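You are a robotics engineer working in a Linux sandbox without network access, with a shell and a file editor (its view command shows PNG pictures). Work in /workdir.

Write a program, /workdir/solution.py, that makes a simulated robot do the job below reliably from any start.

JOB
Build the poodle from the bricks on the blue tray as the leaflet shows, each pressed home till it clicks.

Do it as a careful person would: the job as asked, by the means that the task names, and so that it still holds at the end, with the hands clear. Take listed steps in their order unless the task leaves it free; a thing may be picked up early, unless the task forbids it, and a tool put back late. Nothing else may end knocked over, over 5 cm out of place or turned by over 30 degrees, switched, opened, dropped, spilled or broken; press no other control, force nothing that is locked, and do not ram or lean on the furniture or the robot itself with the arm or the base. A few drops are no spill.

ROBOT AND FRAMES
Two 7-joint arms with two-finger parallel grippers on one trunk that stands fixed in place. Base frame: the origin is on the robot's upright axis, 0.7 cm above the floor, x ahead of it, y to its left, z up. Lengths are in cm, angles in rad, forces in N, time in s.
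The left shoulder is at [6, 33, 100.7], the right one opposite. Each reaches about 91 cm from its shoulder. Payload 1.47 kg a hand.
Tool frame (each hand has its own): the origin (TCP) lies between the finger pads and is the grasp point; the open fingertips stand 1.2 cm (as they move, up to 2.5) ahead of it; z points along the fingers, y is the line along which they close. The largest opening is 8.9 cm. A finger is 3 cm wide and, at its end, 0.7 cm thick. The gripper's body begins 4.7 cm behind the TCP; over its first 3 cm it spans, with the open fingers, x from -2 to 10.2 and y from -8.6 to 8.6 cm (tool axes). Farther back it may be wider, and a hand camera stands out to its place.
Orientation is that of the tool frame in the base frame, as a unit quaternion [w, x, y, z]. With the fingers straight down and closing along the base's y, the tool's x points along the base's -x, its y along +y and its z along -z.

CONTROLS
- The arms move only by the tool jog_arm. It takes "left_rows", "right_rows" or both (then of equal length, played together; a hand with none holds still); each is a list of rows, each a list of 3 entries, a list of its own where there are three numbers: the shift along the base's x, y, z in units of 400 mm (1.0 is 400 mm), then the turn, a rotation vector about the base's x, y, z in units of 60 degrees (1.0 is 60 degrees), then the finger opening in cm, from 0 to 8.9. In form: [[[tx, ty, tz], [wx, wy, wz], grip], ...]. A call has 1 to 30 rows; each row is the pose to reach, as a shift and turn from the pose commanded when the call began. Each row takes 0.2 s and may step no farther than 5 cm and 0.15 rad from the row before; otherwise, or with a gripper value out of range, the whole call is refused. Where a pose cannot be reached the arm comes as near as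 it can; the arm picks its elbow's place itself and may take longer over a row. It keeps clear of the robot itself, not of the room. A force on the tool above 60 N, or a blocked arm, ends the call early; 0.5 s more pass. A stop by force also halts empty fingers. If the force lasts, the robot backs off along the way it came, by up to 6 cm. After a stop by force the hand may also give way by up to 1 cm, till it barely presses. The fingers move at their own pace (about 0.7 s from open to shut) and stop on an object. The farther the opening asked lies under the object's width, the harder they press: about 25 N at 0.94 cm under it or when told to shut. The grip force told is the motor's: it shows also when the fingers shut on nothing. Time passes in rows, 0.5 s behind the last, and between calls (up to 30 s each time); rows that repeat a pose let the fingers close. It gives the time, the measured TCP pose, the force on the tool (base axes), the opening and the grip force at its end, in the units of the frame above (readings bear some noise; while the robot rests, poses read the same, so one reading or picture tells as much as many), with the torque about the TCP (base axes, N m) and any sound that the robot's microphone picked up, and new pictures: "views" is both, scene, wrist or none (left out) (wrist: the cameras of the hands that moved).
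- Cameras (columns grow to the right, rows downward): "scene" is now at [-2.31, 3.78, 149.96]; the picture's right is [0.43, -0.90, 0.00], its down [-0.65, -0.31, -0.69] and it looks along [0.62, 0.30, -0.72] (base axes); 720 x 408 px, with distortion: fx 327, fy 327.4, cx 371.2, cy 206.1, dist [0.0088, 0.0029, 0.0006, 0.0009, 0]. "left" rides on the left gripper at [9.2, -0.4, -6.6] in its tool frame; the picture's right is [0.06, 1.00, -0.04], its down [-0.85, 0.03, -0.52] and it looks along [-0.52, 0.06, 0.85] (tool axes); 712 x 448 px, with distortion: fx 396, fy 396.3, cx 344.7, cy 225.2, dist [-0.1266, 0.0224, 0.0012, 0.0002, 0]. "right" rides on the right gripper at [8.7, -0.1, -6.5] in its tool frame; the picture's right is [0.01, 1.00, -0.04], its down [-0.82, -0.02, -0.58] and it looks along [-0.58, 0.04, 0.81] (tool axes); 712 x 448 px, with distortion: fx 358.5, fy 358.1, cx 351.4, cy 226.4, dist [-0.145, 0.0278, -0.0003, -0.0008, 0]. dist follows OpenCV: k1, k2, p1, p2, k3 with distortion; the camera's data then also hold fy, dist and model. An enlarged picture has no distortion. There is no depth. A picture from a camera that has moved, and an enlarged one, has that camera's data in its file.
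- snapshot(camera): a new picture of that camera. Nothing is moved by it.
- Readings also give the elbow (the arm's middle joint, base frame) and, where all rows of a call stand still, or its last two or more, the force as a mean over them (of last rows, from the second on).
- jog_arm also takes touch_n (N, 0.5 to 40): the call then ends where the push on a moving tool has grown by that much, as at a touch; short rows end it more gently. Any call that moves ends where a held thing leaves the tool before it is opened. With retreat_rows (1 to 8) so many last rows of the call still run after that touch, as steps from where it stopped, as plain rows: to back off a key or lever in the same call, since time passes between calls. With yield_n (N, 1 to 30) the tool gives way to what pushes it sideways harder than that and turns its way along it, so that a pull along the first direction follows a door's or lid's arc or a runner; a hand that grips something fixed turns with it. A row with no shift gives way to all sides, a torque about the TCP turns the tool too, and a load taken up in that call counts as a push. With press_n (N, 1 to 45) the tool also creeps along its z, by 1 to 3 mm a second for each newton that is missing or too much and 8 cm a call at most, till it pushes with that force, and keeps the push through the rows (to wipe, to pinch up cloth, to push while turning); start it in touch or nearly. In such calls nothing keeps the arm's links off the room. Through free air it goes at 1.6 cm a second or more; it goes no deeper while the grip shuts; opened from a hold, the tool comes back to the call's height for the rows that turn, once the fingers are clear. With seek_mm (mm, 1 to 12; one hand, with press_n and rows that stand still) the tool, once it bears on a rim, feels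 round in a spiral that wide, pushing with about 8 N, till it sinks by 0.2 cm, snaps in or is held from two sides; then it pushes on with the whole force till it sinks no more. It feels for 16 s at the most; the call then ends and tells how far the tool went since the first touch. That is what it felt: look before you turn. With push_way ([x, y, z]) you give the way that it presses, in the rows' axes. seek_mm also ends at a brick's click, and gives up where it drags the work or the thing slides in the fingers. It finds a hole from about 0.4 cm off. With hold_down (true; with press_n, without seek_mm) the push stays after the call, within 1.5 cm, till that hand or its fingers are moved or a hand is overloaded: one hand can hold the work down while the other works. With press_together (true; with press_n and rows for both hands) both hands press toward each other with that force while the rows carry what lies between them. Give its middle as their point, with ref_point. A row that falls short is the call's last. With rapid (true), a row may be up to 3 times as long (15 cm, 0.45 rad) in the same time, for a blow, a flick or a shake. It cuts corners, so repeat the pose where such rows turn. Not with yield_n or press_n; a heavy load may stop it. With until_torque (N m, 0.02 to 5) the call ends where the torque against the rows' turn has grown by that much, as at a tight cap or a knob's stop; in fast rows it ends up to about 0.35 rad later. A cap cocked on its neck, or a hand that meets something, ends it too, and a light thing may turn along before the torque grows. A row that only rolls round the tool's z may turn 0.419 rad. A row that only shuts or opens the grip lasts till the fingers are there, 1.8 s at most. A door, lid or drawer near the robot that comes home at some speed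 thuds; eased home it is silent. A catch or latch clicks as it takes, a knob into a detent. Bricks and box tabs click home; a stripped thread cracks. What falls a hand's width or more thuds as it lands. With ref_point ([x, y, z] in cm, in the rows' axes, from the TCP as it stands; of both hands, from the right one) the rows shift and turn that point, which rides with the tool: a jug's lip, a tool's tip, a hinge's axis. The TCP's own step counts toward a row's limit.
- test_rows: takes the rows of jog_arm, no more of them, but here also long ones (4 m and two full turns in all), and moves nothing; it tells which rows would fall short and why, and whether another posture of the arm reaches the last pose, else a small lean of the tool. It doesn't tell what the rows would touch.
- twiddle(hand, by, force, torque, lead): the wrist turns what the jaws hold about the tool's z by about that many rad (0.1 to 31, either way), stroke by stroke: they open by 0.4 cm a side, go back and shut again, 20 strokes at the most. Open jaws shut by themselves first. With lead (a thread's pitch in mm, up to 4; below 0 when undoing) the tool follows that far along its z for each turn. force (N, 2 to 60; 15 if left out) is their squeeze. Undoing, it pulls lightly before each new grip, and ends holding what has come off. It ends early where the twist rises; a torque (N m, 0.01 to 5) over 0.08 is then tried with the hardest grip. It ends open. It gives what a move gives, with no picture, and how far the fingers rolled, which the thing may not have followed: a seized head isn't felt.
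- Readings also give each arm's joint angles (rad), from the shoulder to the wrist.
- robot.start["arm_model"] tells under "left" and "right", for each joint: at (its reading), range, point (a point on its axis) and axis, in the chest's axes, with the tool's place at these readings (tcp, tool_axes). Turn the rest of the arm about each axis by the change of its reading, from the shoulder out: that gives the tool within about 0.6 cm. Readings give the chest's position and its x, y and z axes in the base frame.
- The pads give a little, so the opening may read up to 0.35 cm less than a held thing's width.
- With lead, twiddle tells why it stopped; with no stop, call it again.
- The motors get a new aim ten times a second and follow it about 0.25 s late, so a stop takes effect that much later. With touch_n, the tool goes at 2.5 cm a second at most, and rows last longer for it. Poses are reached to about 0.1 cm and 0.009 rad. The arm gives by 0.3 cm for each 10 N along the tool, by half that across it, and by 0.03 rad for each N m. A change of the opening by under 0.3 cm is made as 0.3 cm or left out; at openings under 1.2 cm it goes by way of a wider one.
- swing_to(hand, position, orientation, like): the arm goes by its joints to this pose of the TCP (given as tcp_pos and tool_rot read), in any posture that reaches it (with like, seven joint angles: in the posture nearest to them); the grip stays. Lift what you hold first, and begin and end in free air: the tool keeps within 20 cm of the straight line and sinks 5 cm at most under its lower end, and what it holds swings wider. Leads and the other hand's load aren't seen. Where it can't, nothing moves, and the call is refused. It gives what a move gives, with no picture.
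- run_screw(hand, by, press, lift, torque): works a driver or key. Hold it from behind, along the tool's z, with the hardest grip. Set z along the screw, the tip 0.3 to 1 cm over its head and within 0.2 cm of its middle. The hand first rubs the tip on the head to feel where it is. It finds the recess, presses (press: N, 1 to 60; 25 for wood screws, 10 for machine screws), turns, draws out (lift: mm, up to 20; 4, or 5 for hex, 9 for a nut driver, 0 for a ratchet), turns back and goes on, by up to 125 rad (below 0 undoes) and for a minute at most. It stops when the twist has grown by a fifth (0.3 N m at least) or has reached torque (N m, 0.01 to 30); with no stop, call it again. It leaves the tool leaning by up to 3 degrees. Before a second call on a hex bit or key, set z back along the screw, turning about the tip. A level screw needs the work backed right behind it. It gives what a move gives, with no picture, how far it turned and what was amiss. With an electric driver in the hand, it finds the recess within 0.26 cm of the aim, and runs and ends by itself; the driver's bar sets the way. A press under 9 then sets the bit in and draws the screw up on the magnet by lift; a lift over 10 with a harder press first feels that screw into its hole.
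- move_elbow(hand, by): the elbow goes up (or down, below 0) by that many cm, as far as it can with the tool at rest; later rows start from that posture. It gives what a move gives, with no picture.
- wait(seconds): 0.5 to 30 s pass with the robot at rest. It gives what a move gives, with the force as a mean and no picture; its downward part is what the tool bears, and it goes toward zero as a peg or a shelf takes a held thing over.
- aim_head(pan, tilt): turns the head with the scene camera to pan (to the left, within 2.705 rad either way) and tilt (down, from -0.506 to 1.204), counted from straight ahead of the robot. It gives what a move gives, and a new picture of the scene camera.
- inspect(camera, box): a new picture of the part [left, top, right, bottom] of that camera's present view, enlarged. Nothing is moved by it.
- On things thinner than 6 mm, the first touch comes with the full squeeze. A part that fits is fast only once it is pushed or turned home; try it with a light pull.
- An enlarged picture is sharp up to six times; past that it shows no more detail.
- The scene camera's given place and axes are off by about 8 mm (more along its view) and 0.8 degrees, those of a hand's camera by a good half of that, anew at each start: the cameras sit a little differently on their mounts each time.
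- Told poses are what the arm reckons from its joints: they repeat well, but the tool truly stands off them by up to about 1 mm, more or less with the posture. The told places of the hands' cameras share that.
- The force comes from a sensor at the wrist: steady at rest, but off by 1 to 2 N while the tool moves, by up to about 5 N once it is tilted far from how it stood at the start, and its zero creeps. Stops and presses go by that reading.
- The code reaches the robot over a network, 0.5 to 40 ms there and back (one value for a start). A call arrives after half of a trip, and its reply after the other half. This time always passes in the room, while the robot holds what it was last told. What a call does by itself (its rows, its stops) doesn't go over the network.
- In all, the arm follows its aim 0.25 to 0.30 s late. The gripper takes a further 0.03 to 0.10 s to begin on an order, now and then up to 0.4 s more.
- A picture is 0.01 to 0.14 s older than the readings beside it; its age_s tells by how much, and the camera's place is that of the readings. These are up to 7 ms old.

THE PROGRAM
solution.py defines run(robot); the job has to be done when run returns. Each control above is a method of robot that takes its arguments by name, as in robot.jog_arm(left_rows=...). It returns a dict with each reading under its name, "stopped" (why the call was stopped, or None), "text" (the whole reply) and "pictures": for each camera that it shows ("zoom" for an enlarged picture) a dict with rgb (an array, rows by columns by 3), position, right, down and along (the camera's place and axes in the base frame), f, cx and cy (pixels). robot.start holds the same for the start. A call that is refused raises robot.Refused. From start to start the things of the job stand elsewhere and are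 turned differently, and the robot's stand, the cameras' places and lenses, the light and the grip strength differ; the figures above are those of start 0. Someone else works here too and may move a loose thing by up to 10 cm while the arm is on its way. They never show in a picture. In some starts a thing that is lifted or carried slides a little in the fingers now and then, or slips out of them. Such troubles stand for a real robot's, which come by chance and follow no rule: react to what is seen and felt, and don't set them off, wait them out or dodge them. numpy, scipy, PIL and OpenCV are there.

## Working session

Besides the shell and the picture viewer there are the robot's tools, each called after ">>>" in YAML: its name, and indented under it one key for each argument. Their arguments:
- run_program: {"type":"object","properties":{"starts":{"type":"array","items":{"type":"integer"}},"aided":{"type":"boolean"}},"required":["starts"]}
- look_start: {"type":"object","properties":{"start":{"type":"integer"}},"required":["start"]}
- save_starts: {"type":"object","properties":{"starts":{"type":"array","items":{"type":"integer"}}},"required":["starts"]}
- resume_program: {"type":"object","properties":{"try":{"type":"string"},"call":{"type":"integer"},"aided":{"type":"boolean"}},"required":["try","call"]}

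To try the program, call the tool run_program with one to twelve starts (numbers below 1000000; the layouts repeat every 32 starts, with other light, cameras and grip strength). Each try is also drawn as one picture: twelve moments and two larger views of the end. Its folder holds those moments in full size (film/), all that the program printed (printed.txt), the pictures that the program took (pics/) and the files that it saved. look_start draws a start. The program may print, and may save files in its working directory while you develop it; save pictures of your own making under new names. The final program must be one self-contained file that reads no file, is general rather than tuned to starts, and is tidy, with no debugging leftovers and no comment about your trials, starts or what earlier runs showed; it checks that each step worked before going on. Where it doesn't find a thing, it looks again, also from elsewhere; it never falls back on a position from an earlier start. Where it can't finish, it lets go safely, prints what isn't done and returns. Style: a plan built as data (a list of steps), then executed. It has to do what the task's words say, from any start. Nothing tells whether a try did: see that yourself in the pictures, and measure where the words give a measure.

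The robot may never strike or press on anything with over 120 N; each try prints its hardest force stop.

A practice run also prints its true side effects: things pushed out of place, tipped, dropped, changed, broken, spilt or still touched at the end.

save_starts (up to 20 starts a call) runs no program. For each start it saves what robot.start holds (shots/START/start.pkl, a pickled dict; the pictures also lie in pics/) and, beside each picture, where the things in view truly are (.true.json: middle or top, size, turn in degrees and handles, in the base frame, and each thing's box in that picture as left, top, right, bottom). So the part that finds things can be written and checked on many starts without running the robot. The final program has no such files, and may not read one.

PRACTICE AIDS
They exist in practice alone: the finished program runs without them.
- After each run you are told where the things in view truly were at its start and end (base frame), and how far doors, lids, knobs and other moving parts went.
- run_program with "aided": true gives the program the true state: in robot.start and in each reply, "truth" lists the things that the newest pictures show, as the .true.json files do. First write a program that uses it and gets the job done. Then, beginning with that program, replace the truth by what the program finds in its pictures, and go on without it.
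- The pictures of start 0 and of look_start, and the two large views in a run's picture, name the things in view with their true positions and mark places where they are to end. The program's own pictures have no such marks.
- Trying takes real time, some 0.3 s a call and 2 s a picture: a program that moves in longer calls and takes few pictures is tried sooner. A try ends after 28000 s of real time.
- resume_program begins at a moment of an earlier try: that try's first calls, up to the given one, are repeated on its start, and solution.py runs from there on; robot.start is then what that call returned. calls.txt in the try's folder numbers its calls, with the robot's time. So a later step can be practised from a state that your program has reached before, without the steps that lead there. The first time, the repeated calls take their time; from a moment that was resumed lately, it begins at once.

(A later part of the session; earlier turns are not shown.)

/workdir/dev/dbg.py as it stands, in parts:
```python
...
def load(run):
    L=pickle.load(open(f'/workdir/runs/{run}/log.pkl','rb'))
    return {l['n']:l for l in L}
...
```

```bash
cd /workdir; sed -n 1,380p dev/p4_build.py
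```

```text
# ---------------------------------------------------------------- the plan


def column_x(column):
    """Where a stud column lies along the base plate; they count from 0 at the tail's end."""
    return (column - (BASE.columns - 1) / 2) * PITCH


@dataclass(frozen=True)
class Step:
    """One piece of the leaflet: where it sits, how many studs it takes, and where a finger can press on it."""
    part: str
    kind: Kind
    column: float
    level: float
    studs: int = 4
    press_at: tuple = (0,)
    crosswise: bool = False
    stand_off: float = 0.0

    @property
    def seat(self):
        return pose((column_x(self.column), 0, self.level), np.pi / 2 * self.crosswise)


PLAN = [
    Step("hind paw", ROUND, 1.5, PLATE),
    Step("front paw", ROUND, 5.5, PLATE),
    Step("hind leg", PINK_2X2, 1.5, PLATE + BRICK),
    Step("front leg", PINK_2X2, 5.5, PLATE + BRICK),
    Step("body", PINK_2X6, 3.5, PLATE + 2 * BRICK, studs=8, press_at=(0, -2, 2)),
    Step("tail", ROUND, 1.5, PLATE + 3 * BRICK),
    Step("chest", WHITE_2X3, 5.0, PLATE + 3 * BRICK, studs=6),
    Step("collar", TEAL_2X2, 5.5, PLATE + 4 * BRICK),
    Step("head", PINK_2X3, 6.0, 2 * PLATE + 4 * BRICK, press_at=(-0.5,)),
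    Step("topknot", ROUND, 5.5, 2 * PLATE + 5 * BRICK),
    Step("nose", TILE, 7.0, 2 * PLATE + 5 * BRICK, studs=2, press_at=(0.6,), crosswise=True, stand_off=0.3),
]

# ---------------------------------------------------------------- choosing a grasp

JAW_PLAY = 0.9
NO_ROOM = 30
MOST_LEAN = 1.1


def clearance(points, solids):
    return min([solid.distance(points).min() for solid in solids], default=9)


def squeeze_cost(gap, wanted):
    """Grows gently as a gap falls under what is wanted, and steeply once it is gone."""
    return 3 * max(1 - gap / wanted, 0) ** 2 + NO_ROOM * (gap < 0)


def strain(tool):
    """The cost of a pose near the end of the wrist's turn or of the arm's reach."""
    return squeeze_cost(2.85 - abs(twist_of(tool)), 0.4) + squeeze_cost(-overreach(tool), 0.3)


def cheapest(options, *costs):
    """The option with the least sum of costs, and that sum; later costs are worked out only while it can win."""
    best, least = None, np.inf
    for total, option in sorted(((costs[0](option), option) for option in options), key=lambda pair: pair[0]):
        for cost in costs[1:]:
            total += cost(option) if total < least else 0
        if total < least:
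            best, least = option, total
    return best, least


@dataclass
class Grasp:
    """The tool's pose at a piece, the piece as it then lies in the tool frame, and its width between the jaws."""
    piece: Piece
    tool: np.ndarray
    held: Piece
    width: float
    cost: float


def upright_grasps(piece):
    """The ways to take a standing piece by its sides, with the fingertips clear of the studs it is to go on."""
    kind = piece.kind
    tip_height = 0.8 if kind.height > PLATE else 0.1
    for degrees in range(0, 360, 15 if kind.round else 90):
        across = degrees % 180 == 0
        width, length = 2 * (kind.half[::-1] if across else kind.half)
        for shift in (0, -0.2 * length, 0.2 * length) if width < 6 else ():
            for lean in (0, -0.08, 0.08, -0.16, 0.16, -0.28, 0.28):
                tips = pose(yaw=np.radians(degrees)) @ pose((shift, 0, tip_height + 1.5 * abs(np.sin(lean))))
                hold = drawn_back(tips @ pose(turn=(0, lean, 0)) @ FINGERS_DOWN, fingertip(width))
                cost = 8 * abs(lean) + 1.2 * (shift != 0) + 1.0 * (degrees % 90 != 0) + 1.0 * (abs(width - 3.2) > 1)
                for turn in np.arange(0, 6.2, kind.symmetry):
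                    yield Grasp(piece, piece.frame @ pose(yaw=turn) @ hold, Piece(kind, inverse(hold)), width, cost)


def rescue_grasps(piece):
    """The ways to take a piece that lies anyhow, by any two faces that stand more or less on end."""
    kind, axes = piece.kind, piece.frame[:3, :3].T
    if kind.round:
        level = piece.frame @ pose(yaw=np.arctan2(axes[1, 2], axes[0, 2]))
        axes = np.vstack([RING[:12:2] @ level[:3, :2].T, axes[2]])
    for closing in np.vstack([axes, -axes]):
        width = np.ptp(piece.hull @ closing)
        if width > 6 or abs(closing[2]) > 0.72:
            continue
        square = (tool_pose(piece.middle, np.arctan2(-closing[0], closing[1]))
                  @ pose(turn=(-np.arcsin(closing[2]), 0, 0)))
        for lean, shift, depth in product((0, 0.2, -0.2, -0.44), np.linspace(-1.65, 1.65, 23),
                                          kind.top * np.linspace(-0.15, 0.25, 5)):
            tool = square @ pose(turn=(0, lean, 0)) @ pose((shift, 0, depth - fingertip(width)))
            covered = min(depth, 1.5 - abs(shift)) / kind.top
            cost = squeeze_cost(covered + 0.2, 0.4) + 0.3 * abs(shift) + 2 * abs(lean) + 3 * abs(closing[2])
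            yield Grasp(piece, tool, piece.moved(inverse(tool)), width, cost)


def stance(held, opening):
    """The tool's pose that rests the held piece on the origin, as nearly upright as the hand can lean."""
    righting = -lean_of(FINGERS_DOWN @ held.frame @ FINGERS_DOWN)
    righting *= MOST_LEAN / max(np.linalg.norm(righting), MOST_LEAN)
    fingers, body = finger_points(opening), body_points(opening)
    for share in np.linspace(1, 0, 12):
        tool = tool_pose((0, 0, 0), 0, share * righting)
        piece = held.moved(tool)
        tool = pose(-at_height(piece.middle[:2], piece.hull[:, 2].min())) @ tool
        if apply(tool, fingers)[:, 2].min() > -0.15 and apply(tool, body)[:, 2].min() > 1:
            break
    return tool


# ---------------------------------------------------------------- building

HOVER, POISE = 4.2, 0.7
WALL_BEYOND_TRAY = 4.2
PUSH_PER_STUD, MOST_PUSH = (3.4, 5.2), 15
TAMP_PER_STUD, MOST_TAMP = (7, 10), 44
STUD_SEARCH = [0.05 * np.sqrt(k) * np.array([np.cos(2.4 * k), -np.sin(2.4 * k), 0]) for k in range(9)]
ATTEMPTS = 8


class Builder:
    def __init__(self, robot):
        self.hand = Hand(robot)
        self.tray = None
        self.base = None
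        self.built = [Piece(BASE, np.eye(4))]
        self.loose = []
        self.held = None
        self.laid_on = False

    # -- what is known

    @property
    def floor(self):
        return self.tray.frame[2, 3]

    @property
    def steps_left(self):
        return PLAN[len(self.built) - 1:]

    def missing(self):
        return Counter(step.kind for step in self.steps_left) - Counter(piece.kind for piece in self.loose)

    def stands(self, piece):
        return piece.tilt < 0.1 and piece.position[2] < self.floor + 0.35

    def model(self):
        return [piece.moved(self.base) for piece in self.built]

    def model_solids(self):
        return [piece.bounds() for piece in self.model()]

    def known_solids(self):
        return self.model_solids() + [piece.bounds() for piece in self.loose]

    def model_corners(self, margin):
        return np.vstack([corners(piece, margin) for piece in self.model()])

    @property
    def safe_height(self):
        return max(self.model_corners(0)[:, 2].max() + 5, self.base[2, 3] + 8)

    def rim_solids(self):
        (x, y), t = self.tray.half, TRAY_RIM_WIDTH / 2
        return [Solid(self.tray.frame @ pose((side * a, side * b, 0)), np.array(half), -1, TRAY_RIM_HEIGHT)
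                for side in (-1, 1) for a, b, half in ((x - t, 0, (t, y)), (0, y - t, (x, t)))]

    def wall_gap(self, points):
        return apply(inverse(self.tray.frame), points)[:, 0].min() + self.tray.half[0] + WALL_BEYOND_TRAY

    # -- moving about

    def off_the_wall(self, tool):
        if self.tray is None:
            return tool
        lacking = 1 - self.wall_gap(apply(tool, body_points(self.hand.opening)))
        return pose(self.tray.frame[:3, 0] * max(lacking, 0)) @ tool

    def route(self, goals, headroom=0):
        """Poses that rise clear of the model and cross to the goals, at a height where nothing is in the way."""
        safe = self.safe_height + headroom
        lifted = [within_reach(raised(tool, safe - tool[2, 3])) for tool in (self.hand.frame, goals[0])
                  if tool[2, 3] < safe - 0.5]
        poses = self.hand.path([*lifted, *goals])
        return [self.off_the_wall(tool) for tool in poses[:-1]] + poses[-1:]

    def travel(self, *goals, headroom=0, **options):
        poses = self.route(goals, headroom)
        self.hand.mind_elbow(poses)
        self.hand.glide(*poses, rest=1, **options)

    def overview(self):
        """A wide picture of the whole tray."""
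        self.travel(lookout(apply(self.base, (0, -5, 33)), yaw_of(self.base) + np.pi / 2), grip=WIDE_OPEN)
        return self.hand.look()

    # -- getting ready

    def find_plate_roughly(self):
        start = self.hand.position
        for shift in ((0, 0, 0), (0, -12, 6), (-6, -6, 10), (8, -18, 8)):
            if any(shift):
                self.hand.glide(lookout(start + shift), grip=WIDE_OPEN, rest=1)
            view = self.hand.look()
            try:
                _, (frame, half) = find_tray_and_plate(view, start[2] - 28)
            except Trouble:
                continue
            return raised(rescaled(frame, view.eye, BASE.half[0] / half[0]), -PLATE)
        raise Trouble("the blue tray with the green base plate was not found")

    def sight_plate(self):
        view = self.hand.look(self.model_corners(1.5))
        fit = measure_bare_plate(view, self.base)
        say('plate', six(fit.frame), fit.support)  #DBG
        if fit.support < 0.5:
            raise Trouble("the base plate's studs are not where its outline was")
        self.base = fit.frame
        return view.told, inverse(view.frame) @ fit.frame

    def feel_floor(self):
        """The height of the tray's floor, from a touch on the base plate's studs."""
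        hand, jaws = self.hand, 3 * PITCH - 0.7
        touch = tool_pose(apply(self.base, (0, 0, BASE.top + fingertip(jaws))), yaw_of(self.base))
        hand.glide(raised(touch, 1.6), grip=jaws)
        felt = hand.move(raised(touch, -1.6), stride=0.15, touch_n=3)
        floor = hand.position[2] - fingertip(jaws) - BASE.top
        hand.move(raised(hand.frame, 10), grip=WIDE_OPEN, stride=2, rest=1)
        if not felt:
            raise Trouble("the base plate was not felt")
        return floor

    def calibrate(self):
        """Finds the camera's true place on the hand from views of the plate from all sides."""
        wide = self.overview()
        self.base = raised(find_tray_and_plate(wide, self.base[2, 3] + PLATE)[1][0], -PLATE)
        self.sight_plate()
        sights = []
        for x, y, turn in ((0, 2, 1.3), (1.5, 0, -np.pi), (0, -2, -np.pi / 2), (-1.5, 0, 0)):
            self.travel(tool_pose(apply(self.base, (x, y, 11)), yaw_of(self.base) + turn))
            sights.append(self.sight_plate())
        floor = self.feel_floor()
        sights.append(self.sight_plate())

        def misfit(values):
            correction, plate = pose(values[:3], turn=values[3:6]), pose((*values[6:8], floor), values[8])
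            errors = [inverse(plate) @ told @ correction @ seen for told, seen in sights]
            return np.r_[np.ravel([(error[:3, 3] / 0.06, turn_of(error) / 0.003) for error in errors]),
                         values[:3] / 0.5, values[3:6] / 0.01]

        result = least_squares(misfit, np.r_[np.zeros(6), self.base[:2, 3], yaw_of(self.base)])
        say('calib', result.x, floor, np.abs(result.fun).max())  #DBG
        if np.abs(result.fun).max() > 5:
            raise Trouble("the views of the base plate do not agree")
        self.hand.correction = pose(result.x[:3], turn=result.x[3:6])
        self.base = pose((*result.x[6:8], floor), result.x[8])
        wide.frame = wide.told @ self.hand.correction
        (frame, half), _ = find_tray_and_plate(wide, floor + TRAY_RIM_HEIGHT / 2)
        self.tray = Solid(raised(frame, -TRAY_RIM_HEIGHT / 2), half, -0.1, TRAY_RIM_HEIGHT)
        say('tray', six(self.tray.frame), half)  #DBG

    def get_ready(self):
        if self.base is None:
            self.hand.tuck_in_elbow()
            self.base = self.find_plate_roughly()
        self.calibrate()

    # -- finding the pieces

    def scan(self, area, half):
        """Looks at a part of the tray and notes the pieces there."""
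        outline = np.r_[at_height(half * RING[::6], 0), at_height(half * RING[::6], ROUND.top)]
        view = self.hand.look(apply(area, outline), self.model_solids())
        found = find_loose_pieces(view, self.tray, area, half + 4)
        found = [piece for piece in found if clearance(piece.position, self.model_solids()[:1]) > 0.5]
        self.loose = found + [old for old in self.loose if clearance(old.position, [p.bounds() for p in found]) > 0.5]
        say('scan', [(p.kind.name, p.position.round(1).tolist()) for p in found])  #DBG
        return view

    def survey(self):
        """Looks over the tray, part by part, till every piece that is still needed has been seen."""
        quarter, views = self.tray.half / 2, []
        for parts in (((-1, -1), (1, -1), (1, 1), (-1, 1)), ((-1, 0), (1, 0), (0, 0.6), (0, -1))):
            areas = [self.tray.frame @ pose((*(quarter - 0.5) * part, 0)) for part in parts]
            while areas and self.missing():
                areas.sort(key=lambda frame: -np.linalg.norm(frame[:3, 3] - self.hand.position))
                area = areas.pop()
                position = apply(area, (-0.3 * apply(inverse(self.tray.frame), area[:3, 3])[0], -4, 28))
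                self.travel(lookout(position, yaw_of(area) + np.pi / 2), grip=WIDE_OPEN)
                views.append(self.scan(area, quarter + (5, 4)))
        return views

    def look_round(self, points):
        """Views of the points from four sides."""
        over, views = at_height(points[:, :2].mean(0), max(self.floor + 17, self.safe_height + 4)), []
        for twist in np.pi / 4 * np.array([3, 1, -1, -3]) * np.sign(twist_of(self.hand.frame)):
            tool = tool_pose(over, bearing(over) + WRIST_MIDDLE + twist) @ pose((4, 0, 0))
            self.travel(self.off_the_wall(within_reach(tool)), grip=WIDE_OPEN)
            views.append(self.hand.look(points))
        return views

    def outlines(self, kind, views):
        return [Outline(view, kind, self.tray, self.model() + self.loose) for view in views]

    def examine(self, kind, spot):
        """Looks at a spot from four sides: the piece of that kind if one lies there anyhow, and the views."""
        views = self.look_round(spot + np.vstack([at_height((kind.half[0] + 4) * RING, z) for z in (-2, 2)]))
        outlines = self.outlines(kind, views)
        place, votes = likeliest_place(outlines, kind, self.tray, self.known_solids())
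        say('close', place, votes)  #DBG
        if votes > 1.5:
            fit = fit_fallen_piece(outlines, kind, place)
            say('fallen', Piece(kind, fit.frame).middle, 'tilt', np.degrees(Piece(kind, fit.frame).tilt), fit.support, fit.edges)  #DBG
            if fit.support > 0.3 and fit.edges > 150:
                return Piece(kind, fit.frame), views
        return None, views

    def find_fallen(self, kind, views):
        """A piece of that kind that the survey missed: where its colour shows in the views, a closer look is taken."""
        ruled_out = self.known_solids()
        for _ in range(3):
            spot, _ = likeliest_place(self.outlines(kind, views), kind, self.tray, ruled_out)
            say('coarse', kind.name, spot)  #DBG
            piece, closer = self.examine(kind, spot)
            if piece:
                return piece
            views = views + closer
            ruled_out.append(Solid(pose(spot), np.full(2, 2.0), -2, 2))
        return None

    def take_stock(self):
        """Finds the pieces that are still needed, and stands any that has fallen on the tray again."""
        for _ in range(5):
            views = self.survey()
            if self.missing():
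                views += self.look_round(self.model_corners(3))
            fallen = next(filter(None, (self.find_fallen(kind, views) for kind in self.missing())), None)
            if not fallen:
                return
            if self.stands(fallen):
                self.loose.append(fallen)
            else:
                self.make_room(fallen)
        raise Trouble("a fallen piece does not stand up")

    def look_closely(self, piece, heading):
        """Goes over a piece and measures it and its neighbours; if it isn't seen from there, looks from all sides."""
        over = tool_pose(piece.position + (0, 0, 14), heading)
        self.travel(self.off_the_wall(within_reach(over, piece.position)), grip=6.0)
        self.loose.remove(piece)
        area = pose(at_height(piece.position[:2], self.floor), heading)
        known = self.loose
        self.scan(area, np.full(2, piece.kind.half[0] + 3.5))
        same = [other for other in self.loose if other.kind == piece.kind and other not in known]
        if same:
            return min(same, key=lambda other: np.linalg.norm(other.position - piece.position))
        found, _ = self.examine(piece.kind, piece.middle)
        if not found or np.linalg.norm(found.middle - piece.middle) > 3:
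```

```bash
cd /workdir; sed -n 381,750p dev/p4_build.py
```

```text
            raise Trouble(f"the {piece.kind.name} is no longer where it was")
        self.loose.append(found)
        return found

    # -- picking up

    def obstacles(self, around):
        near = [piece for piece in self.loose if 0 < np.linalg.norm(piece.position - around.position) < 18]
        return [piece.bounds() for piece in near] + self.rim_solids() + self.model_solids()

    def crowding(self, tool, opening, obstacles):
        """The cost of the hand standing there; beyond the tray are a wall, the leaflet and toys."""
        body = apply(tool, body_points(opening))
        right, far = apply(inverse(self.tray.frame), body).max(0)[:2] - self.tray.half
        return (squeeze_cost(clearance(apply(tool, finger_points(opening)), obstacles), 0.6)
                + squeeze_cost(clearance(body, obstacles), 2) + squeeze_cost(self.wall_gap(body), 1.5)
                + squeeze_cost(4 - right, 3) + squeeze_cost(7.5 - far, 4))

    def hidden_share(self, piece, tool):
        """How much of the piece the model hides from the camera."""
        eye = (tool @ self.hand.mount)[:3, 3]
        return np.mean(np.any([solid.hides(corners(piece, 0), eye, -0.5) for solid in self.model_solids()], 0))

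    def placing_cost(self, seat, tool, opening):
        """The fingers need room on the model, and the camera a free view, best from the tail's side."""
        return (squeeze_cost(clearance(apply(tool, finger_points(opening)), self.model_solids()[1:]) + 0.1, 0.4)
                + 4 * self.hidden_share(seat, tool) + 0.3 * (tool[:3, 0] @ self.base[:3, 0] + 1) + strain(tool))

    def best_grasp(self, grasps, obstacles, *other_costs):
        grasp, cost = cheapest(grasps, lambda way: way.cost, lambda way: strain(way.tool), *other_costs,
                               lambda way: self.crowding(way.tool, way.width + JAW_PLAY, obstacles))
        return replace(grasp, cost=cost)

    def choose_grasp(self, piece, step):
        """The hold that leaves most room, both where the piece stands and on the model."""
        seat = Piece(step.kind, self.base @ step.seat)

        def at_seat(grasp):
            tool = seat.frame @ inverse(grasp.held.frame)
            turn = abs(heading_of(tool) - heading_of(grasp.tool))
            return self.placing_cost(seat, tool, grasp.width + JAW_PLAY) + 0.1 * turn

        return self.best_grasp(upright_grasps(piece), self.obstacles(piece), at_seat,
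                               lambda grasp: 8 * self.hidden_share(piece, grasp.tool))

    def choose_rescue(self, piece):
        """The hold by which a piece is best moved and turned toward upright, if there is room for any."""

        def tilt_left(grasp):
            return 15 * max(grasp.held.moved(stance(grasp.held, grasp.width + JAW_PLAY)).tilt - least_tilt, 0)

        least_tilt = max(piece.tilt - np.pi / 2, 0)
        floor = Solid(self.tray.frame, self.tray.half, -5, 0)
        return self.best_grasp(rescue_grasps(piece), self.obstacles(piece) + [floor], tilt_left)

    def select(self, step):
        """Finds the piece of the step's kind that is easiest to take, and how to take it."""
        self.take_stock()
        grasps = [self.choose_grasp(piece, step) for piece in self.loose if piece.kind == step.kind]
        if not grasps:
            raise Trouble(f"no {step.kind.name} is to be seen on the tray")
        grasp = min(grasps, key=lambda option: option.cost)
        return self.choose_grasp(self.look_closely(grasp.piece, heading_of(grasp.tool)), step)

    def make_room(self, piece):
        """Moves a piece that can't be used as it lies, or else a neighbour that hems it in, to a free spot."""
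        for other in sorted({piece, *self.loose}, key=lambda loose: np.linalg.norm(loose.middle - piece.middle))[:3]:
            grasp = self.choose_rescue(other)
            if grasp.cost < NO_ROOM:
                return self.relocate(grasp)
        raise Trouble(f"there is no room for the fingers beside the {piece.kind.name}")

    def fetch(self, step):
        for _ in range(3):
            grasp = self.select(step)
            if grasp.cost < NO_ROOM and self.stands(grasp.piece):
                return self.pick_up(grasp)
            self.make_room(grasp.piece)
        raise Trouble(f"the {step.kind.name} can't be taken in the way that its seat needs")

    def approach(self, grasp):
        """Brings the open fingers over the piece, higher than any brick."""
        say('grasp', six(FINGERS_DOWN @ grasp.held.frame), 'cost', grasp.cost, 'twist', twist_of(grasp.tool), 'over', overreach(grasp.tool))  #DBG
        depth = fingertip(grasp.width) - grasp.held.hull[:, 2].min()
        above = drawn_back(grasp.tool, depth + ROUND.top - grasp.piece.kind.top + 0.5)
        self.travel(within_reach(raised(above, 5)), above, grip=grasp.width + JAW_PLAY)
        return above

    def close_on(self, grasp):
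        """Takes the piece; a flat one as low as can be, so the fingertips feel for the tray first."""
        hand, goal = self.hand, grasp.tool
        feel = grasp.piece.kind.height == PLATE and self.stands(grasp.piece)
        touched = hand.move(raised(goal, -0.6 * feel), stride=0.3, touch_n=3)
        short = hand.position[2] - goal[2, 3]
        say('stopped short by', short)  #DBG
        if short > 0.2:
            raise Trouble("the fingertips met something beside the piece")
        if touched:
            swing = max(fingertip(grasp.width) - fingertip(grasp.width + JAW_PLAY), 0)
            hand.move(raised(goal, short + swing + 0.1))
        hand.move(grip=0)
        if abs(hand.opening - grasp.width) > 0.35:
            raise Trouble("the fingers did not close on the piece")
        held = grasp.held.moved(inverse(hand.frame) @ goal)
        self.held = held.moved(pose((0, -held.middle[1], 0)))

    def pick_up(self, grasp):
        piece, above = grasp.piece, self.approach(grasp)
        self.loose.remove(piece)
        fit = measure(self.hand.look(corners(piece, 1), self.model_solids()), piece, ON_TRAY)
        say('above', six(inverse(piece.frame) @ fit.frame), fit.support)  #DBG
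        if fit.support < 0.45 or offset_between(piece, fit.frame) > 0.35:
            raise Trouble(f"the {piece.kind.name} is no longer where it was")
        self.close_on(grasp)
        self.hand.glide(above)

    def relocate(self, grasp):
        piece = grasp.piece
        self.loose = [other for other in self.loose if other is not piece]
        self.approach(grasp)
        self.close_on(grasp)
        if clearance(piece.middle, self.model_solids()) < piece.kind.top and self.lifts_model():
            self.laid_on = True
            self.let_go()
            raise Trouble(f"the {piece.kind.name} clings to the model")
        self.set_down()

    def set_down(self):
        """Rests the held piece on a free spot of the tray, as nearly upright as the hand can turn it."""
        held, hand, opening = self.held, self.hand, self.hand.opening + JAW_PLAY
        headroom, postures = held.kind.half[0], hand.chain.swivels(hand.angles)[::2]

        def room(tool):
            piece = held.moved(tool)
            obstacles = self.obstacles(piece)
            wrist = min(clearance(drawn_back(tool, back)[:3, 3], self.model_solids()) - back / 2
                        for back in (WRIST_BACK / 2, WRIST_BACK))
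            return (self.crowding(tool, opening, obstacles) + squeeze_cost(wrist, 2)
                    + 2 * squeeze_cost(clearance(piece.hull, obstacles) - 1, 3)
                    + 0.02 * np.linalg.norm(piece.position - self.tray.frame[:3, 3]))

        def posture(tool):
            poses = self.route([tool], headroom)[::-3][::-1]
            return 0.5 * max(min(1 - hand.chain.leeway(angles, poses) for angles in postures), 0)

        resting = stance(held, opening)
        spots = product(range(-18, 19, 3), range(-11, 11, 3), np.arange(8) * np.pi / 4)
        tool, _ = cheapest((self.tray.frame @ pose((x, y, 0), yaw) @ resting for x, y, yaw in spots),
                           lambda tool: strain(tool) + room(tool), posture)
        say('set down', tool[:3, 3], 'lean', lean_of(tool), 'twist', twist_of(tool), 'tilt', held.moved(tool).tilt, cost, posture(tool))  #DBG
        self.travel(raised(tool, 3), headroom=headroom)
        hand.move(raised(tool, -1), stride=0.3, touch_n=3)
        self.let_go()

    def let_go(self):
        self.held = None
        self.hand.move(grip=self.hand.opening + JAW_PLAY)
        self.hand.move(drawn_back(self.hand.frame, 5))

    # -- putting on

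    def look(self, points, blockers=()):
        """An enlarged picture in which the held piece, too, is known to be in the way."""
        return self.hand.look(points, [*blockers, *([self.held.moved(self.hand.frame).bounds()] if self.held else [])])

    def measure_held(self):
        view = self.hand.look(corners(self.held.moved(self.hand.frame), 1.2), self.model_solids())
        tool, kind = self.hand.frame_in(view), self.held.kind
        freedom = (0.3, 0.3, 0.05, 0.02, 0.02, 0.02) if kind.smooth else ANYHOW
        fit = measure(view, self.held.moved(tool), freedom)
        say('held', six(FINGERS_DOWN @ inverse(tool) @ fit.frame), 'change', six(inverse(tool @ self.held.frame) @ fit.frame), fit.support)  #DBG
        if fit.support < 0.45:
            raise Trouble("the piece does not sit in the fingers as it should")
        self.held = Piece(kind, inverse(tool) @ fit.frame)

    def look_at_model(self, *ignored):
        """Measures where the model stands, since it slides on the tray as it is worked on."""
        fit = fit_model(self.look(self.model_corners(0.7), ignored), self.built, self.base, ON_TRAY)
        say('model', six(fit.frame), 'change', six(inverse(self.base) @ fit.frame), fit.support)  #DBG
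        if fit.support < 0.55:
            raise Trouble("the model is not where it was")
        self.base = fit.frame

    def find_model_again(self):
        wide = self.overview()
        try:
            self.look_at_model()
        except Trouble:
            outline = find_tray_and_plate(wide, self.floor + PLATE)[1][0]
            self.base = facing(raised(outline, -PLATE), yaw_of(self.base))
            self.look_at_model()

    def aim(self, step, offset):
        """The tool's pose that holds the piece so far from its seat."""
        return self.base @ pose(offset) @ step.seat @ inverse(self.held.frame)

    def line_up(self, step):
        """Brings the held piece just over its studs, by the camera."""
        self.travel(self.aim(step, (step.stand_off, 0, HOVER)))
        self.measure_held()
        self.look_at_model()
        self.hand.glide(*(self.aim(step, (step.stand_off, 0, height)) for height in (HOVER - 0.5, POISE)),
                        stride=0.5, rest=1, touch_n=4)
        self.measure_held()

    def press_on(self, step, offset):
        """Presses the piece till it clicks, but no harder than the grip bears; tells whether it took the studs."""
        hand, home = self.hand, self.aim(step, offset)
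        hand.sounds["click"] = 0
        hand.move(*[raised(home, POISE)] * 2, raised(home, -0.3), stride=0.1, touch_n=3)
        say('touch', (hand.frame - self.aim(step, (0, 0, 0)))[:3, 3])  #DBG
        for force in PUSH_PER_STUD:
            if not hand.sounds["click"]:
                hand.push_down(min(force * step.studs, MOST_PUSH))
        hand.ease_off()
        say('pressed', (hand.frame - home)[:3, 3])  #DBG
        return hand.position[2] < home[2, 3] + 0.31

    def lifts_model(self):
        """Draws the piece up a little; if the model clings to it, puts both down again."""
        hand = self.hand
        hand.glide(raised(hand.frame, 1.3), stride=0.5)
        view = self.look(self.model_corners(1))
        fit = best_of(fit_model(view, self.built, raised(self.base, height), ON_TRAY) for height in (0, 1.2))
        lifted = fit.support < 0.55 or fit.frame[2, 3] > self.floor + 0.5
        say('lifted', lifted, six(fit.frame), fit.support)  #DBG
        if lifted:
            hand.move(raised(hand.frame, -1.5), stride=0.2, touch_n=3)
        return lifted

    def put_on(self, step):
        """Tries again a little to the side rather than force the piece onto the tops of the studs."""
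        for offset in STUD_SEARCH:
            self.line_up(step)
            if self.press_on(step, offset) or self.lifts_model():
                break
        self.laid_on = True
        self.let_go()

    # -- pressing home

    def tamp(self, pieces, column, force):
        """Presses with shut fingers on the highest of the pieces at that column."""
        hand, x = self.hand, column_x(column)
        top = max(piece.position[2] + piece.kind.top for piece in pieces
                  if piece.bounds().distance((x, 0, piece.position[2])) < 0.5)
        tool = tool_pose(apply(self.base, (x, 0, top + fingertip(0))), yaw_of(self.base))
        self.travel(raised(tool, 2), grip=0)
        if not hand.move(raised(tool, -0.5), stride=0.25, touch_n=3):
            raise Trouble("the model was not felt under the fingers")
        hand.push_down(min(force, MOST_TAMP), rest=5)
        say('tamped', (hand.frame - tool)[:3, 3], dict(hand.sounds))  #DBG
        hand.ease_off()
        hand.move(raised(hand.frame, 1))
        hand.move(raised(hand.frame, 3), grip=6.0)

    def look_at_seat(self, step):
        """How far off its seat the step's piece is seen."""
        seated = Piece(step.kind, step.seat)
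        self.look_at_model(seated.moved(self.base).bounds())
        in_the_way = self.model_solids()[:1] + [solid for piece in self.model()[1:] for solid in piece.solids()]
        view = self.hand.look(corners(seated.moved(self.base), 2), in_the_way)
        fit = best_of(measure(view, seated.moved(raised(self.base, height)), ON_TRAY if step.kind.smooth else ANYHOW)
                      for height in (0, 0.35))
        offset = offset_between(seated.moved(self.base), fit.frame)
        say('seated', six(inverse(self.base @ step.seat) @ fit.frame), fit.support, offset)  #DBG
        if fit.support < 0.45:
            self.laid_on = False
            raise Trouble("the piece is not on its seat")
        return offset

    def press_home(self, step):
        """Sees that the piece is home, and presses it down from above if it is not or has not clicked."""
        seated, sounds = Piece(step.kind, step.seat), self.hand.sounds
        offset = self.look_at_seat(step)
        for force, shift in product(TAMP_PER_STUD, step.press_at):
            if offset < 0.7 and (offset > 0.18 or not sounds["click"]):
                self.tamp([seated], step.column + shift, force * step.studs)
                offset = self.look_at_seat(step)
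        self.laid_on = False
        if offset > (0.25 if sounds["click"] else 0.18):
            raise Trouble("the piece does not go home")
        if not sounds["click"]:
            print(f"{step.part}: the piece looks home, but no click was heard")
        self.built.append(seated)

    def mend(self, step):
        """After the pop of a joint that came undone, presses on the newest piece and then over each paw."""
        sounds = self.hand.sounds
        if sounds["pop"]:
            print(f"{step.part}: a joint came undone and is pressed again")
            self.tamp(self.built, step.column + step.press_at[0], PUSH_PER_STUD[-1] * step.studs)
            pops = sounds["pop"]
            for paw in PLAN[:2]:
                self.look_at_model()
                self.tamp(self.built, paw.column, TAMP_PER_STUD[-1] * paw.studs)
            sounds["pop"] -= pops
            self.look_at_model()
        if sounds["pop"]:
            raise Trouble("a joint came undone again")

    # -- the whole job

    def carry_out(self, step):
        say('=====', step.part)  #DBG
        if step in self.steps_left:
            if self.laid_on:
                self.travel(tool_pose(apply(self.base @ step.seat, (0, 0, 9)), yaw_of(self.base)))
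            else:
                self.fetch(step)
                self.put_on(step)
            self.press_home(step)
        self.mend(step)

    def empty_hand(self):
        """Stands the piece on the tray if the fingers still hold it, and opens them."""
        self.hand.look()  #DBG
        if self.held:
            self.hand.move(rest=4)
        if self.held and self.hand.opening > 0.3:
            self.set_down()
        else:
            self.let_go()

    def start_afresh(self):
        """Empties the hand, takes it clear of the model, and sees where the model stands."""
        hand = self.hand
        self.empty_hand()
        self.loose = []
        if self.tray:
            if hand.chain.leeway(hand.angles, [hand.frame]) < -7:
                hand.move(raised(hand.frame, max(self.safe_height + 12 - hand.position[2], 0)))
                hand.tuck_in_elbow()
            self.find_model_again()

    def insist(self, what, action, *arguments):
        """Does the action, and starts it over after any trouble."""
        for attempt in range(ATTEMPTS):
            try:
                if attempt:
                    self.start_afresh()
                return action(*arguments)
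            except Trouble as trouble:
                print(f"{what}: {trouble}")
                say('TROUBLE', trouble)  #DBG
        raise Trouble(f"{what} failed {ATTEMPTS} times")


def run(robot):
    park_right_hand(robot)
    builder = Builder(robot)
    to_do = list(PLAN)
    try:
        builder.insist("getting ready", builder.get_ready)
        while to_do:
            builder.insist(to_do[0].part, builder.carry_out, to_do[0])
            to_do.pop(0)
    except Trouble as trouble:
        print(f"Giving up: {trouble}.")
    try:
        builder.start_afresh()
    except Trouble as trouble:
        print(f"The last look at the model failed: {trouble}.")
    print(f"Not done: {', '.join(step.part for step in to_do)}." if to_do else "All pieces are pressed home.")
```

```bash
cd /workdir; ls runs | tail -40 | tr '\n' ' '; echo; cat dev/spy.py; cat dev/tr.sh; cat dev/sum.sh; cat dev/exp5.py; cat dev/ed.py
```

```text
022_start30 022_start31 023_start31 024_start31 025_start31 026_start20 027_start31 028_start31 029_start20 030_start20 031_start20 032_start20 033_start20 034_start308 034_start311 034_start314 034_start317 034_start319 034_start320 034_start323 034_start325 034_start329 034_start332 034_start334 034_start337 035_start332 036_start332 037_start332 038_start332 039_start332 040_start332 041_start332 042_start332 043_start332 044_start332 045_start332 046_start332 047_start332 048_start332 049_start332 

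import pickle as _pk, sys as _sys, traceback as _tb
class Spy:
    """dev only: logs all calls"""
    def __init__(s, robot):
        s._r = robot; s.start = robot.start; s.Refused = robot.Refused; s.n = 0; s.log = []; s.out = open('trace.txt', 'w')
        s.note('start', {}, robot.start)
    def note(s, name, kw, r):
        pics = {c: dict(p, rgb=cv2.imencode('.png', np.asarray(p['rgb']))[1]) for c, p in r.get('pictures', {}).items() if c in ('left', 'zoom')}
        who = '/'.join([f.name for f in _tb.extract_stack() if f.filename == _tb.extract_stack()[-1].filename and f.name not in ('note', 'call', 'run', 'real_run', 'move', '__init__')][-3:])
        s.log.append(dict(n=s.n, name=name, who=who, kw=kw, r=dict(r, pictures=pics)))
        k = {a: (np.round(b, 2).tolist() if not isinstance(b, str) else b) for a, b in kw.items() if 'rows' not in a and a not in ('box', 'camera')}
        rows = kw.get('left_rows')
        extra = [l for l in r['text'].split('\n') if not l.startswith(('right', 'chest', 'head', 'left_', 'left joints', 't:', 'left mean'))] if name != 'inspect' else ''
        print(s.n, r.get('t'), who, name if name != 'jog_arm' else '', k or '', ('d=%s g=%.1f' % ((np.array(rows[-1][0]) * 40).round(2).tolist(), rows[-1][2])) if rows else '',
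              *([] if name in ('inspect', 'snapshot', 'test_rows') else ['p', r.get('left_tcp_pos'), 'F', r.get('left_wrist_force'), 'w', r.get('left_gripper_width')]), *(['el', np.round(r['left_elbow']).astype(int).tolist()] if name in ('move_elbow','swing_to') or who.endswith('travel') else []), extra or '', file=s.out, flush=True)
    def __getattr__(s, name):
        def call(**kw):
            r = getattr(s._r, name)(**kw); s.n += 1; s.note(name, kw, r); return r
        return call
def say(*a):
    print('   #', *[np.round(x, 3).tolist() if isinstance(x, (np.ndarray, float, np.floating)) else x for x in a], file=SPY.out, flush=True)
def six(T): return np.r_[T[:3,3].round(2), np.degrees(turn_of(T)).round(1)]
real_run = run
def run(robot):
    global SPY
    SPY = Spy(robot)
    try: real_run(SPY)
    finally: _pk.dump(SPY.log, open('log.pkl', 'wb'))
#!/bin/bash
# compact trace: tr.sh RUN
grep -v -E ' (inspect|snapshot) ' /workdir/runs/$1/trace.txt | sed -E "s/ \(left hand\): the force on the tool changed.*//; s/[a-z_]+\/[a-z_]+\/([a-z_]+)/\1/; s/, 'yield_n.*\]\}//; s/  +/ /g; s/, /,/g" | cut -c1-${2:-200}
#!/bin/bash
# one-screen summary of presses for runs with this number
for r in /workdir/runs/$1_*; do t=$r/trace.txt; echo "$(basename $r) pops $(grep -c 'heard.*pop' $t) leant $(grep -c leant $t) short $(grep -c -i 'short' $t) setdown $(grep -c '# set down' $t) calib $(grep '# calib' $t | awk '{print $NF}' | tr '\n' ' ') maxseat $(grep '# seated' $t | awk '{print $NF}' | sort -n | tail -1) minsup held $(grep '# held' $t | awk '{print $NF}' | sort -n | head -1) model $(grep '# model' $t | awk '{print $NF}' | sort -n | head -1) above $(grep '# above' $t | awk '{print $NF}' | sort -n | head -1)"
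echo "   clicks: $(grep -E 'heard: |# lifted|TROUBLE' $t | sed -E "s/.*# lifted (.).*/L\1/; s/.*TROUBLE.*/T!/; s/.*'(press|touch)_n': ([0-9]+).*heard: ([a-z, ]*).*/\2\3/; s/click//; s/.*heard: /h/" | tr '\n' ' ')"; done


_put_on = Builder.put_on
def put_on(b, step):
    hand = b.hand; p = hand.robot.start["left_tcp_pos"]
    if not hasattr(b, 'rng'):
        b.rng = np.random.default_rng(int(abs(p[0]) * 1000) + SEED)
        b.drops = [PLAN[i] for i in b.rng.choice(11, 3, replace=False)]
    if step not in b.drops:
        return _put_on(b, step)
    b.drops.remove(step); rng = b.rng
    poses = b.route([b.aim(step, (step.stand_off, 0, HOVER))])
    hand.mind_elbow(poses)
    n = int(rng.integers(max(len(poses) // 3, 1), len(poses) + 1))
    hand.glide(*poses[:n])
    say('INJECT', step.part, n, len(poses))
    hand.move(grip=WIDE_OPEN); b.held = None
    raise Trouble("injected drop")
Builder.put_on = put_on
SEED = 3

class F:
    def __init__(s,p): s.p='/workdir/dev/'+p; s.s=open(s.p).read()
    def rep(s,a,b,n=None):
        assert a in s.s,a
        assert n is None or s.s.count(a)==n,(a,s.s.count(a))
        s.s=s.s.replace(a,b); return s
    def between(s,a,b,new):
        i=s.s.index(a); j=s.s.index(b,i) if b else len(s.s); s.s=s.s[:i]+new+s.s[j:]; return s
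    def save(s): open(s.p,'w').write(s.s)
```

```bash
cd /workdir; cat runs/*/trace.txt | grep -o "heard: [a-z, ]*" | sort | uniq -c | sort -rn; echo; for t in $(grep -l 'heard.*pop' runs/0{13,14,16,17,18,19,20,21}_*/trace.txt); do echo "$t: $(grep -E 'heard: |=====' $t | sed -E "s/.*===== (.*)/[\1]/; s/^([0-9]+) [0-9.]+ ([a-z_]+\/)*([a-z_]+)\/([a-z_]+) .*heard: ([a-z, ]*).*/\3.\4:\5/; s/press_on.push_down:click$/c/; s/tamp.push_down:click$/T/" | tr '\n' ' ' | sed -E 's/\[[a-z ]+\] [cT] (\[)/\1/g; s/\[[a-z ]+\] [cT] (\[)/\1/g')"; done
```

```text
    954 heard: click
     72 heard: thud
      9 heard: pop
      2 heard: click, pop
      1 heard: click, click

runs/013_start19/trace.txt: [hind paw] press_home.push_down:click [front paw] press_home.push_down:click [hind leg] press_home.push_down:click [front leg] press_home.push_down:click [body] press_home.push_down:click [tail] press_home.push_down:click [chest] press_home.push_down:click [collar] press_home.push_down:click [head] press_home.push_down:click [topknot] put_on.press_home:pop press_home.push_down:click, click [nose] press_home.push_down:click 
runs/013_start2/trace.txt: [hind paw] press_home.push_down:click [front paw] press_home.push_down:click [hind leg] ease_off.push_down:click, pop T [front leg] press_home.push_down:click [body] press_home.push_down:click [tail] press_home.push_down:click [chest] press_home.push_down:click [collar] press_home.push_down:click ease_off.push_down:pop T [head] press_home.push_down:click [topknot] press_home.push_down:click [nose] press_home.push_down:click 
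runs/018_start68/trace.txt: [front leg] c [body] [collar] c [nose] c ease_off.push_down:pop mend.tamp:click 
runs/019_start100/trace.txt: [hind paw] c put_on.let_go:pop mend.tamp:click [body] T [collar] carry_out.put_on:thud [head] [nose] carry_out.put_on:thud [nose] c 
runs/019_start107/trace.txt: [front leg] T [chest] carry_out.put_on:thud [chest] [chest] c ease_off.push_down:pop mend.tamp:click [collar] carry_out.put_on:thud [nose] [nose] [nose] [nose] [nose] [nose] put_on.let_go:thud [nose] [nose] 
runs/019_start109/trace.txt: [front leg] c [collar] carry_out.put_on:thud [topknot] carry_out.put_on:thud [nose] carry_out.put_on:thud [nose] tamp.push_down:pop [nose] [nose] [nose] [nose] [nose] [nose] press_home.tamp:pop 
runs/021_start168/trace.txt: [hind paw] [front paw] [front paw] c put_on.let_go:pop mend.tamp:click [tail] c [chest] carry_out.put_on:thud [topknot] c [nose] press_home.tamp:click 
```

```bash
cd /workdir; python3 - <<'E'
import cv2, numpy as np, glob, re, collections
ims=[cv2.resize(cv2.imread(f'shots/{i}/pics/000_left.png'),(356,224),interpolation=cv2.INTER_AREA) for i in range(16)]
cv2.imwrite('dev/a.png',np.vstack([np.hstack(ims[i:i+4]) for i in range(0,16,4)]))
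# clicks minus pops per step in dev traces
c=collections.Counter()
for t in glob.glob('runs/0[12][0-9]_*/trace.txt'):
    if int(t[5:8])<13: continue
    per=collections.OrderedDict(); cur=None
    for l in open(t):
        m=re.search(r'===== (.*)',l)
        if m: cur=m.group(1).strip(); per.setdefault(cur,0)
        m=re.search(r'heard: ([a-z, ]*)',l)
        if m and cur: per[cur]+=m.group(1).count('click')-m.group(1).count('pop')
    keys=list(per)
    for k in keys:
        if per[k]!=1: print(t,k,per[k],'(last)' if k==keys[-1] else '')
        c[per[k]]+=1
print(c)
E
python3 - <<'E'
import pickle
L=pickle.load(open('/workdir/runs/013_start19/log.pkl','rb'))
print([e['r'].get('heard') for e in L if e['r'].get('heard')])
E
```

```text
runs/020_start128/trace.txt body 0 (last)
runs/017_start48/trace.txt collar 0 (last)
runs/014_start5/trace.txt front paw 0 (last)
runs/019_start109/trace.txt nose -2 (last)
runs/019_start114/trace.txt nose 0 (last)
runs/019_start107/trace.txt nose 0 (last)
runs/020_start143/trace.txt collar 0 (last)
runs/016_start34/trace.txt topknot 0 (last)
runs/017_start43/trace.txt collar 0 (last)
runs/019_start102/trace.txt nose 0 (last)
runs/019_start106/trace.txt nose 0 (last)
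runs/019_start111/trace.txt nose 0 (last)
runs/014_start15/trace.txt hind paw 0 (last)
runs/019_start113/trace.txt nose 0 (last)
runs/016_start42/trace.txt front paw 0 (last)
runs/019_start110/trace.txt collar 0 (last)
runs/020_start145/trace.txt nose 0 (last)
runs/017_start34/trace.txt nose 0 (last)
Counter({1: 871, 0: 17, -2: 1})
['click', 'click', 'click', 'click', 'click', 'click', 'click', 'click', 'click', 'pop', 'click, click', 'click']
```

View /workdir/dev/a.png

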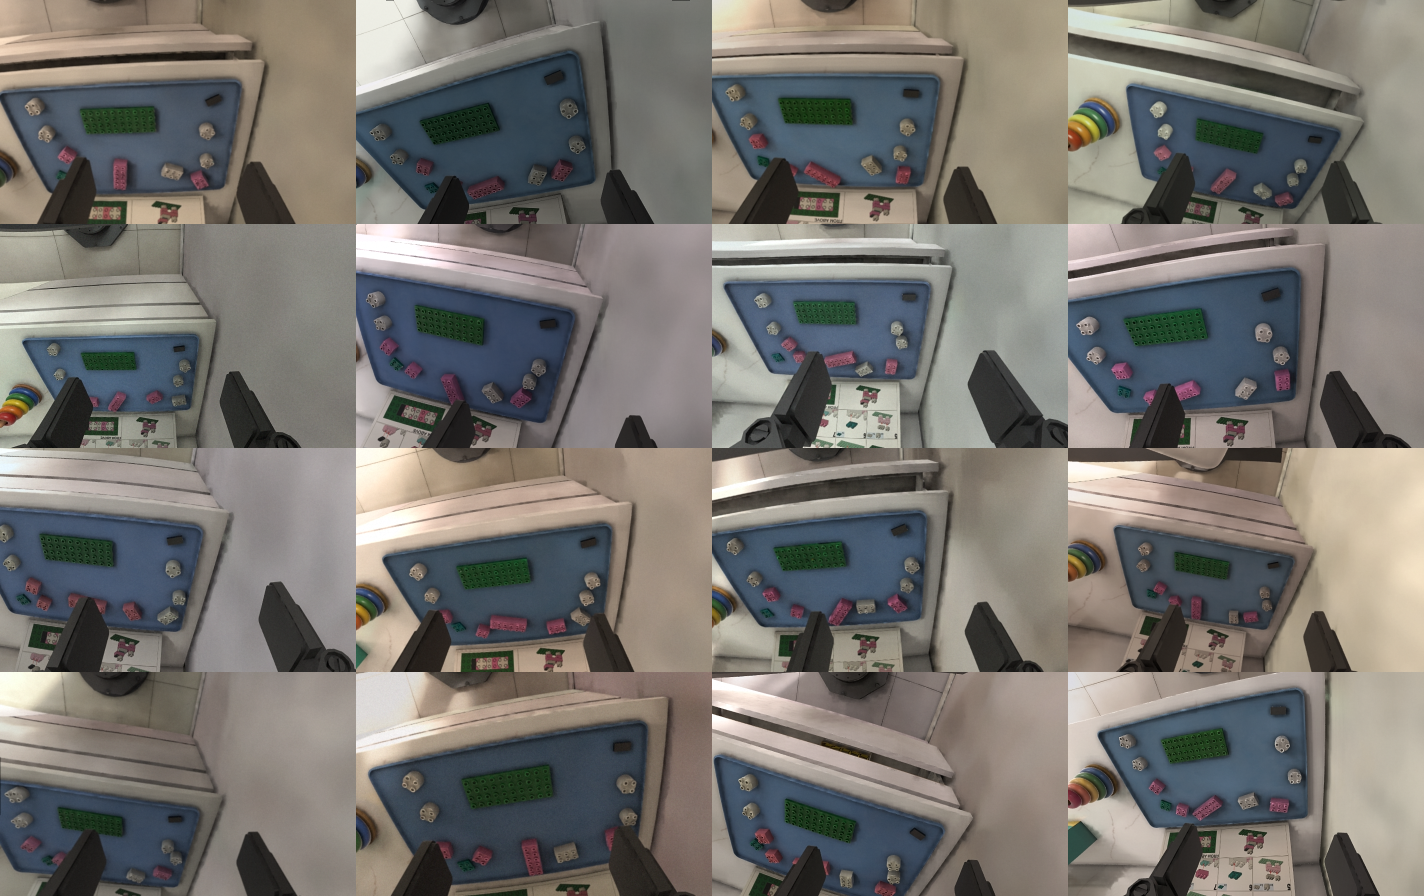

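```bash
cd /workdir; cat dev/lib0.py | head -40; cat dev/dbg.py | head -40; python3 - <<'E'
import json
d=json.load(open('/workdir/shots/3/pics/000_left.true.json'))
print(json.dumps(d)[:1800])
E
```

```text
import numpy as np, cv2, pickle
from scipy.spatial.transform import Rotation as Rot
DOWN=np.diag([-1.,1.,-1.])
def q2R(q): return Rot.from_quat([q[1],q[2],q[3],q[0]]).as_matrix()
def Rz(a): return Rot.from_euler('z',a).as_matrix()
def ori(yaw,pitch=0): return Rz(yaw)@Rot.from_euler('y',pitch).as_matrix()@DOWN
LOG=[]
class Arm:
    def __init__(s,robot,side):
        s.r=robot; s.side=side; s.g=8.9; s.take(robot.start); s.yaw=0
    def take(s,r):
        s.p=np.array(r[s.side+'_tcp_pos'],float); s.R=q2R(r[s.side+'_tool_rot']); s.last=r
    def go(s,p,R=None,g=None,rest=1,step=4,say=False,**kw):
        p=np.array(p,float); g=s.g if g is None else g
        d=p-s.p; w=np.zeros(3) if R is None else Rot.from_matrix(R@s.R.T).as_rotvec()
        n=int(max(1,np.ceil(np.linalg.norm(d)/step),np.ceil(np.linalg.norm(w)/0.14)))
        rows=[[list(d*k/n/40),list(w*k/n/(np.pi/3)),g] for k in list(range(1,n+1))+[n]*rest]
        r=s.r.jog_arm(**{s.side+'_rows':rows},**kw)
        s.g=g; s.take(r)
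        if say or r['stopped']:
            print(kw,'aim',p.round(2),'|',' ; '.join(l.replace('left_','') for l in r['text'].split('\n') if not l.startswith(('right','chest','head','left_elbow','left_joint','left joints','left_tool'))))
        return r
def proj(p,X):
    d=np.array(X)-p['position']; x=d@p['right']/(d@p['along']); y=d@p['down']/(d@p['along'])
    k=p.get('dist',[0]*5); r2=x*x+y*y; s=1+k[0]*r2+k[1]*r2*r2
    return p['f']*x*s+p['cx'],p['f']*y*s+p['cy']
class Eye:
    def __init__(s,robot,arm):
        s.r=robot;s.a=arm;p=robot.start['pictures']['left'];s.p=p
        s.t=arm.R.T@(p['position']-arm.p); s.M=arm.R.T@np.c_[p['right'],p['down'],p['along']]
    def zoom(s,X,size,tag):
        M=s.a.R@s.M; p=dict(s.p,position=s.a.p+s.a.R@s.t,right=M[:,0],down=M[:,1],along=M[:,2])
        u,v=proj(p,X); h=p['f']*size/2/np.linalg.norm(X-p['position'])
        r=s.r.inspect(camera='left',box=[float(max(0,u-h*1.58)),float(max(0,v-h)),float(min(712,u+h*1.58)),float(min(448,v+h))])
        log(tag,r,s.a,'zoom'); return r
def log(tag,r,arm,cam='left'):
    LOG.append(dict(tag=tag,pic=r['pictures'][cam],p=arm.p,R=arm.R,truth=r.get('truth'),q=arm.last['left_joint angles'],w=arm.last['left_gripper_width']))
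def things(r):
    tr=r['truth']
    return tr['things'] if isinstance(tr,dict) else tr
import cv2,numpy as np
def draw(S,view,pieces,frame,blockers=(),im=None,k=1):
    if im is None:
        im=np.clip(np.exp(view.log)-10,0,255).astype(np.uint8)[:,:,::-1].copy(); im=cv2.resize(im,None,fx=k,fy=k)
    e=S.visible_edges(view,pieces,frame)
    if len(e)==0: return im
    px,n,sh,cl,sc=S.match_edges(view,e,frame,0.04)
    for p,s,c in zip(px,sh,cl):
        ok=abs(s)<max(1,0.02*sc) and c>0.1
        cv2.circle(im,tuple(np.round(((p+.5)*k-.5)*16).astype(int)),16,(0,255,255) if ok else (0,0,255),-1,cv2.LINE_AA,4)
    return im
def sheet(ims,path,cols=3,f=1):
    ims=[cv2.resize(i,None,fx=f,fy=f,interpolation=cv2.INTER_AREA) for i in ims]
    h=min(i.shape[0] for i in ims); w=min(i.shape[1] for i in ims); ims=[i[:h,:w] for i in ims]
    while len(ims)%cols: ims.append(ims[0]*0)
    cv2.imwrite(path,np.vstack([np.hstack(ims[i:i+cols]) for i in range(0,len(ims),cols)]))
import pickle
def load(run):
    L=pickle.load(open(f'/workdir/runs/{run}/log.pkl','rb'))
    return {l['n']:l for l in L}
def pic(l):
    p=list(l['r']['pictures'].values())[0]
    return dict(p,rgb=cv2.imdecode(p['rgb'],1))
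{"time_s": 0.0, "things": [{"name": "white round brick", "centre": [61.7, 34.6, 91.9], "size": [3.2, 3.2, 2.3], "yaw": 13.0, "tilt": 0, "foot_top_z": [90.7, 93.1], "box": [438, 346, 462, 373]}, {"name": "white round brick", "centre": [47.0, 1.2, 91.9], "size": [3.2, 3.2, 2.3], "yaw": 65.0, "tilt": 0, "foot_top_z": [90.7, 93.1], "box": [180, 248, 210, 279]}, {"name": "pink two-by-two brick", "centre": [61.1, 4.1, 91.9], "size": [3.2, 3.2, 2.3], "yaw": -20.0, "tilt": 0, "foot_top_z": [90.7, 93.1], "box": [246, 333, 252, 343]}, {"name": "pink two-by-two brick", "centre": [54.6, -1.7, 91.9], "size": [3.2, 3.2, 2.3], "yaw": -61.0, "tilt": 0, "foot_top_z": [90.7, 93.1], "box": [170, 289, 207, 323]}, {"name": "pink two-by-six brick", "centre": [64.4, 14.6, 91.9], "size": [9.6, 3.2, 2.3], "yaw": 146.0, "tilt": 0, "foot_top_z": [90.7, 93.1], "box": [284, 337, 337, 389]}, {"name": "white two-by-three brick", "centre": [67.6, 26.4, 91.9], "size": [4.8, 3.2, 2.3], "yaw": 42.0, "tilt": 0, "foot_top_z": [90.7, 93.1], "box": [371, 365, 408, 399]}, {"name": "white round brick", "centre": [56.2, 35.9, 91.9], "size": [3.2, 3.2, 2.3], "yaw": 9.0, "tilt": 0, "foot_top_z": [90.7, 93.1], "box": [452, 318, 479, 347]}, {"name": "teal two-by-two building plate", "centre": [63.5, -4.3, 91.3], "size": [3.2, 3.2, 1.1], "yaw": 134.0, "tilt": 0, "foot_top_z": [90.7, 91.8], "box": [177, 332, 198, 351]}, {"name": "pink two-by-three brick", "centre": [71.3, 33.3, 91.9], "size": [4.8, 3.2, 2.3], "yaw": 122.0, "tilt": 0, "foot_top_z": [90.7, 93.1], "box": [413, 383, 452, 413]}, {"name": "black one-by-two building tile", "centre": [47.8, 38.1, 91.1], "size": [3.2, 1.6, 0.6], "yaw": -96.0, "tilt": 0, "foot_top_z": [90.7, 91.4], "box": [479, 271, 509, 288]}, {"name": "white round brick", "centre": [40.8, 1.
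```

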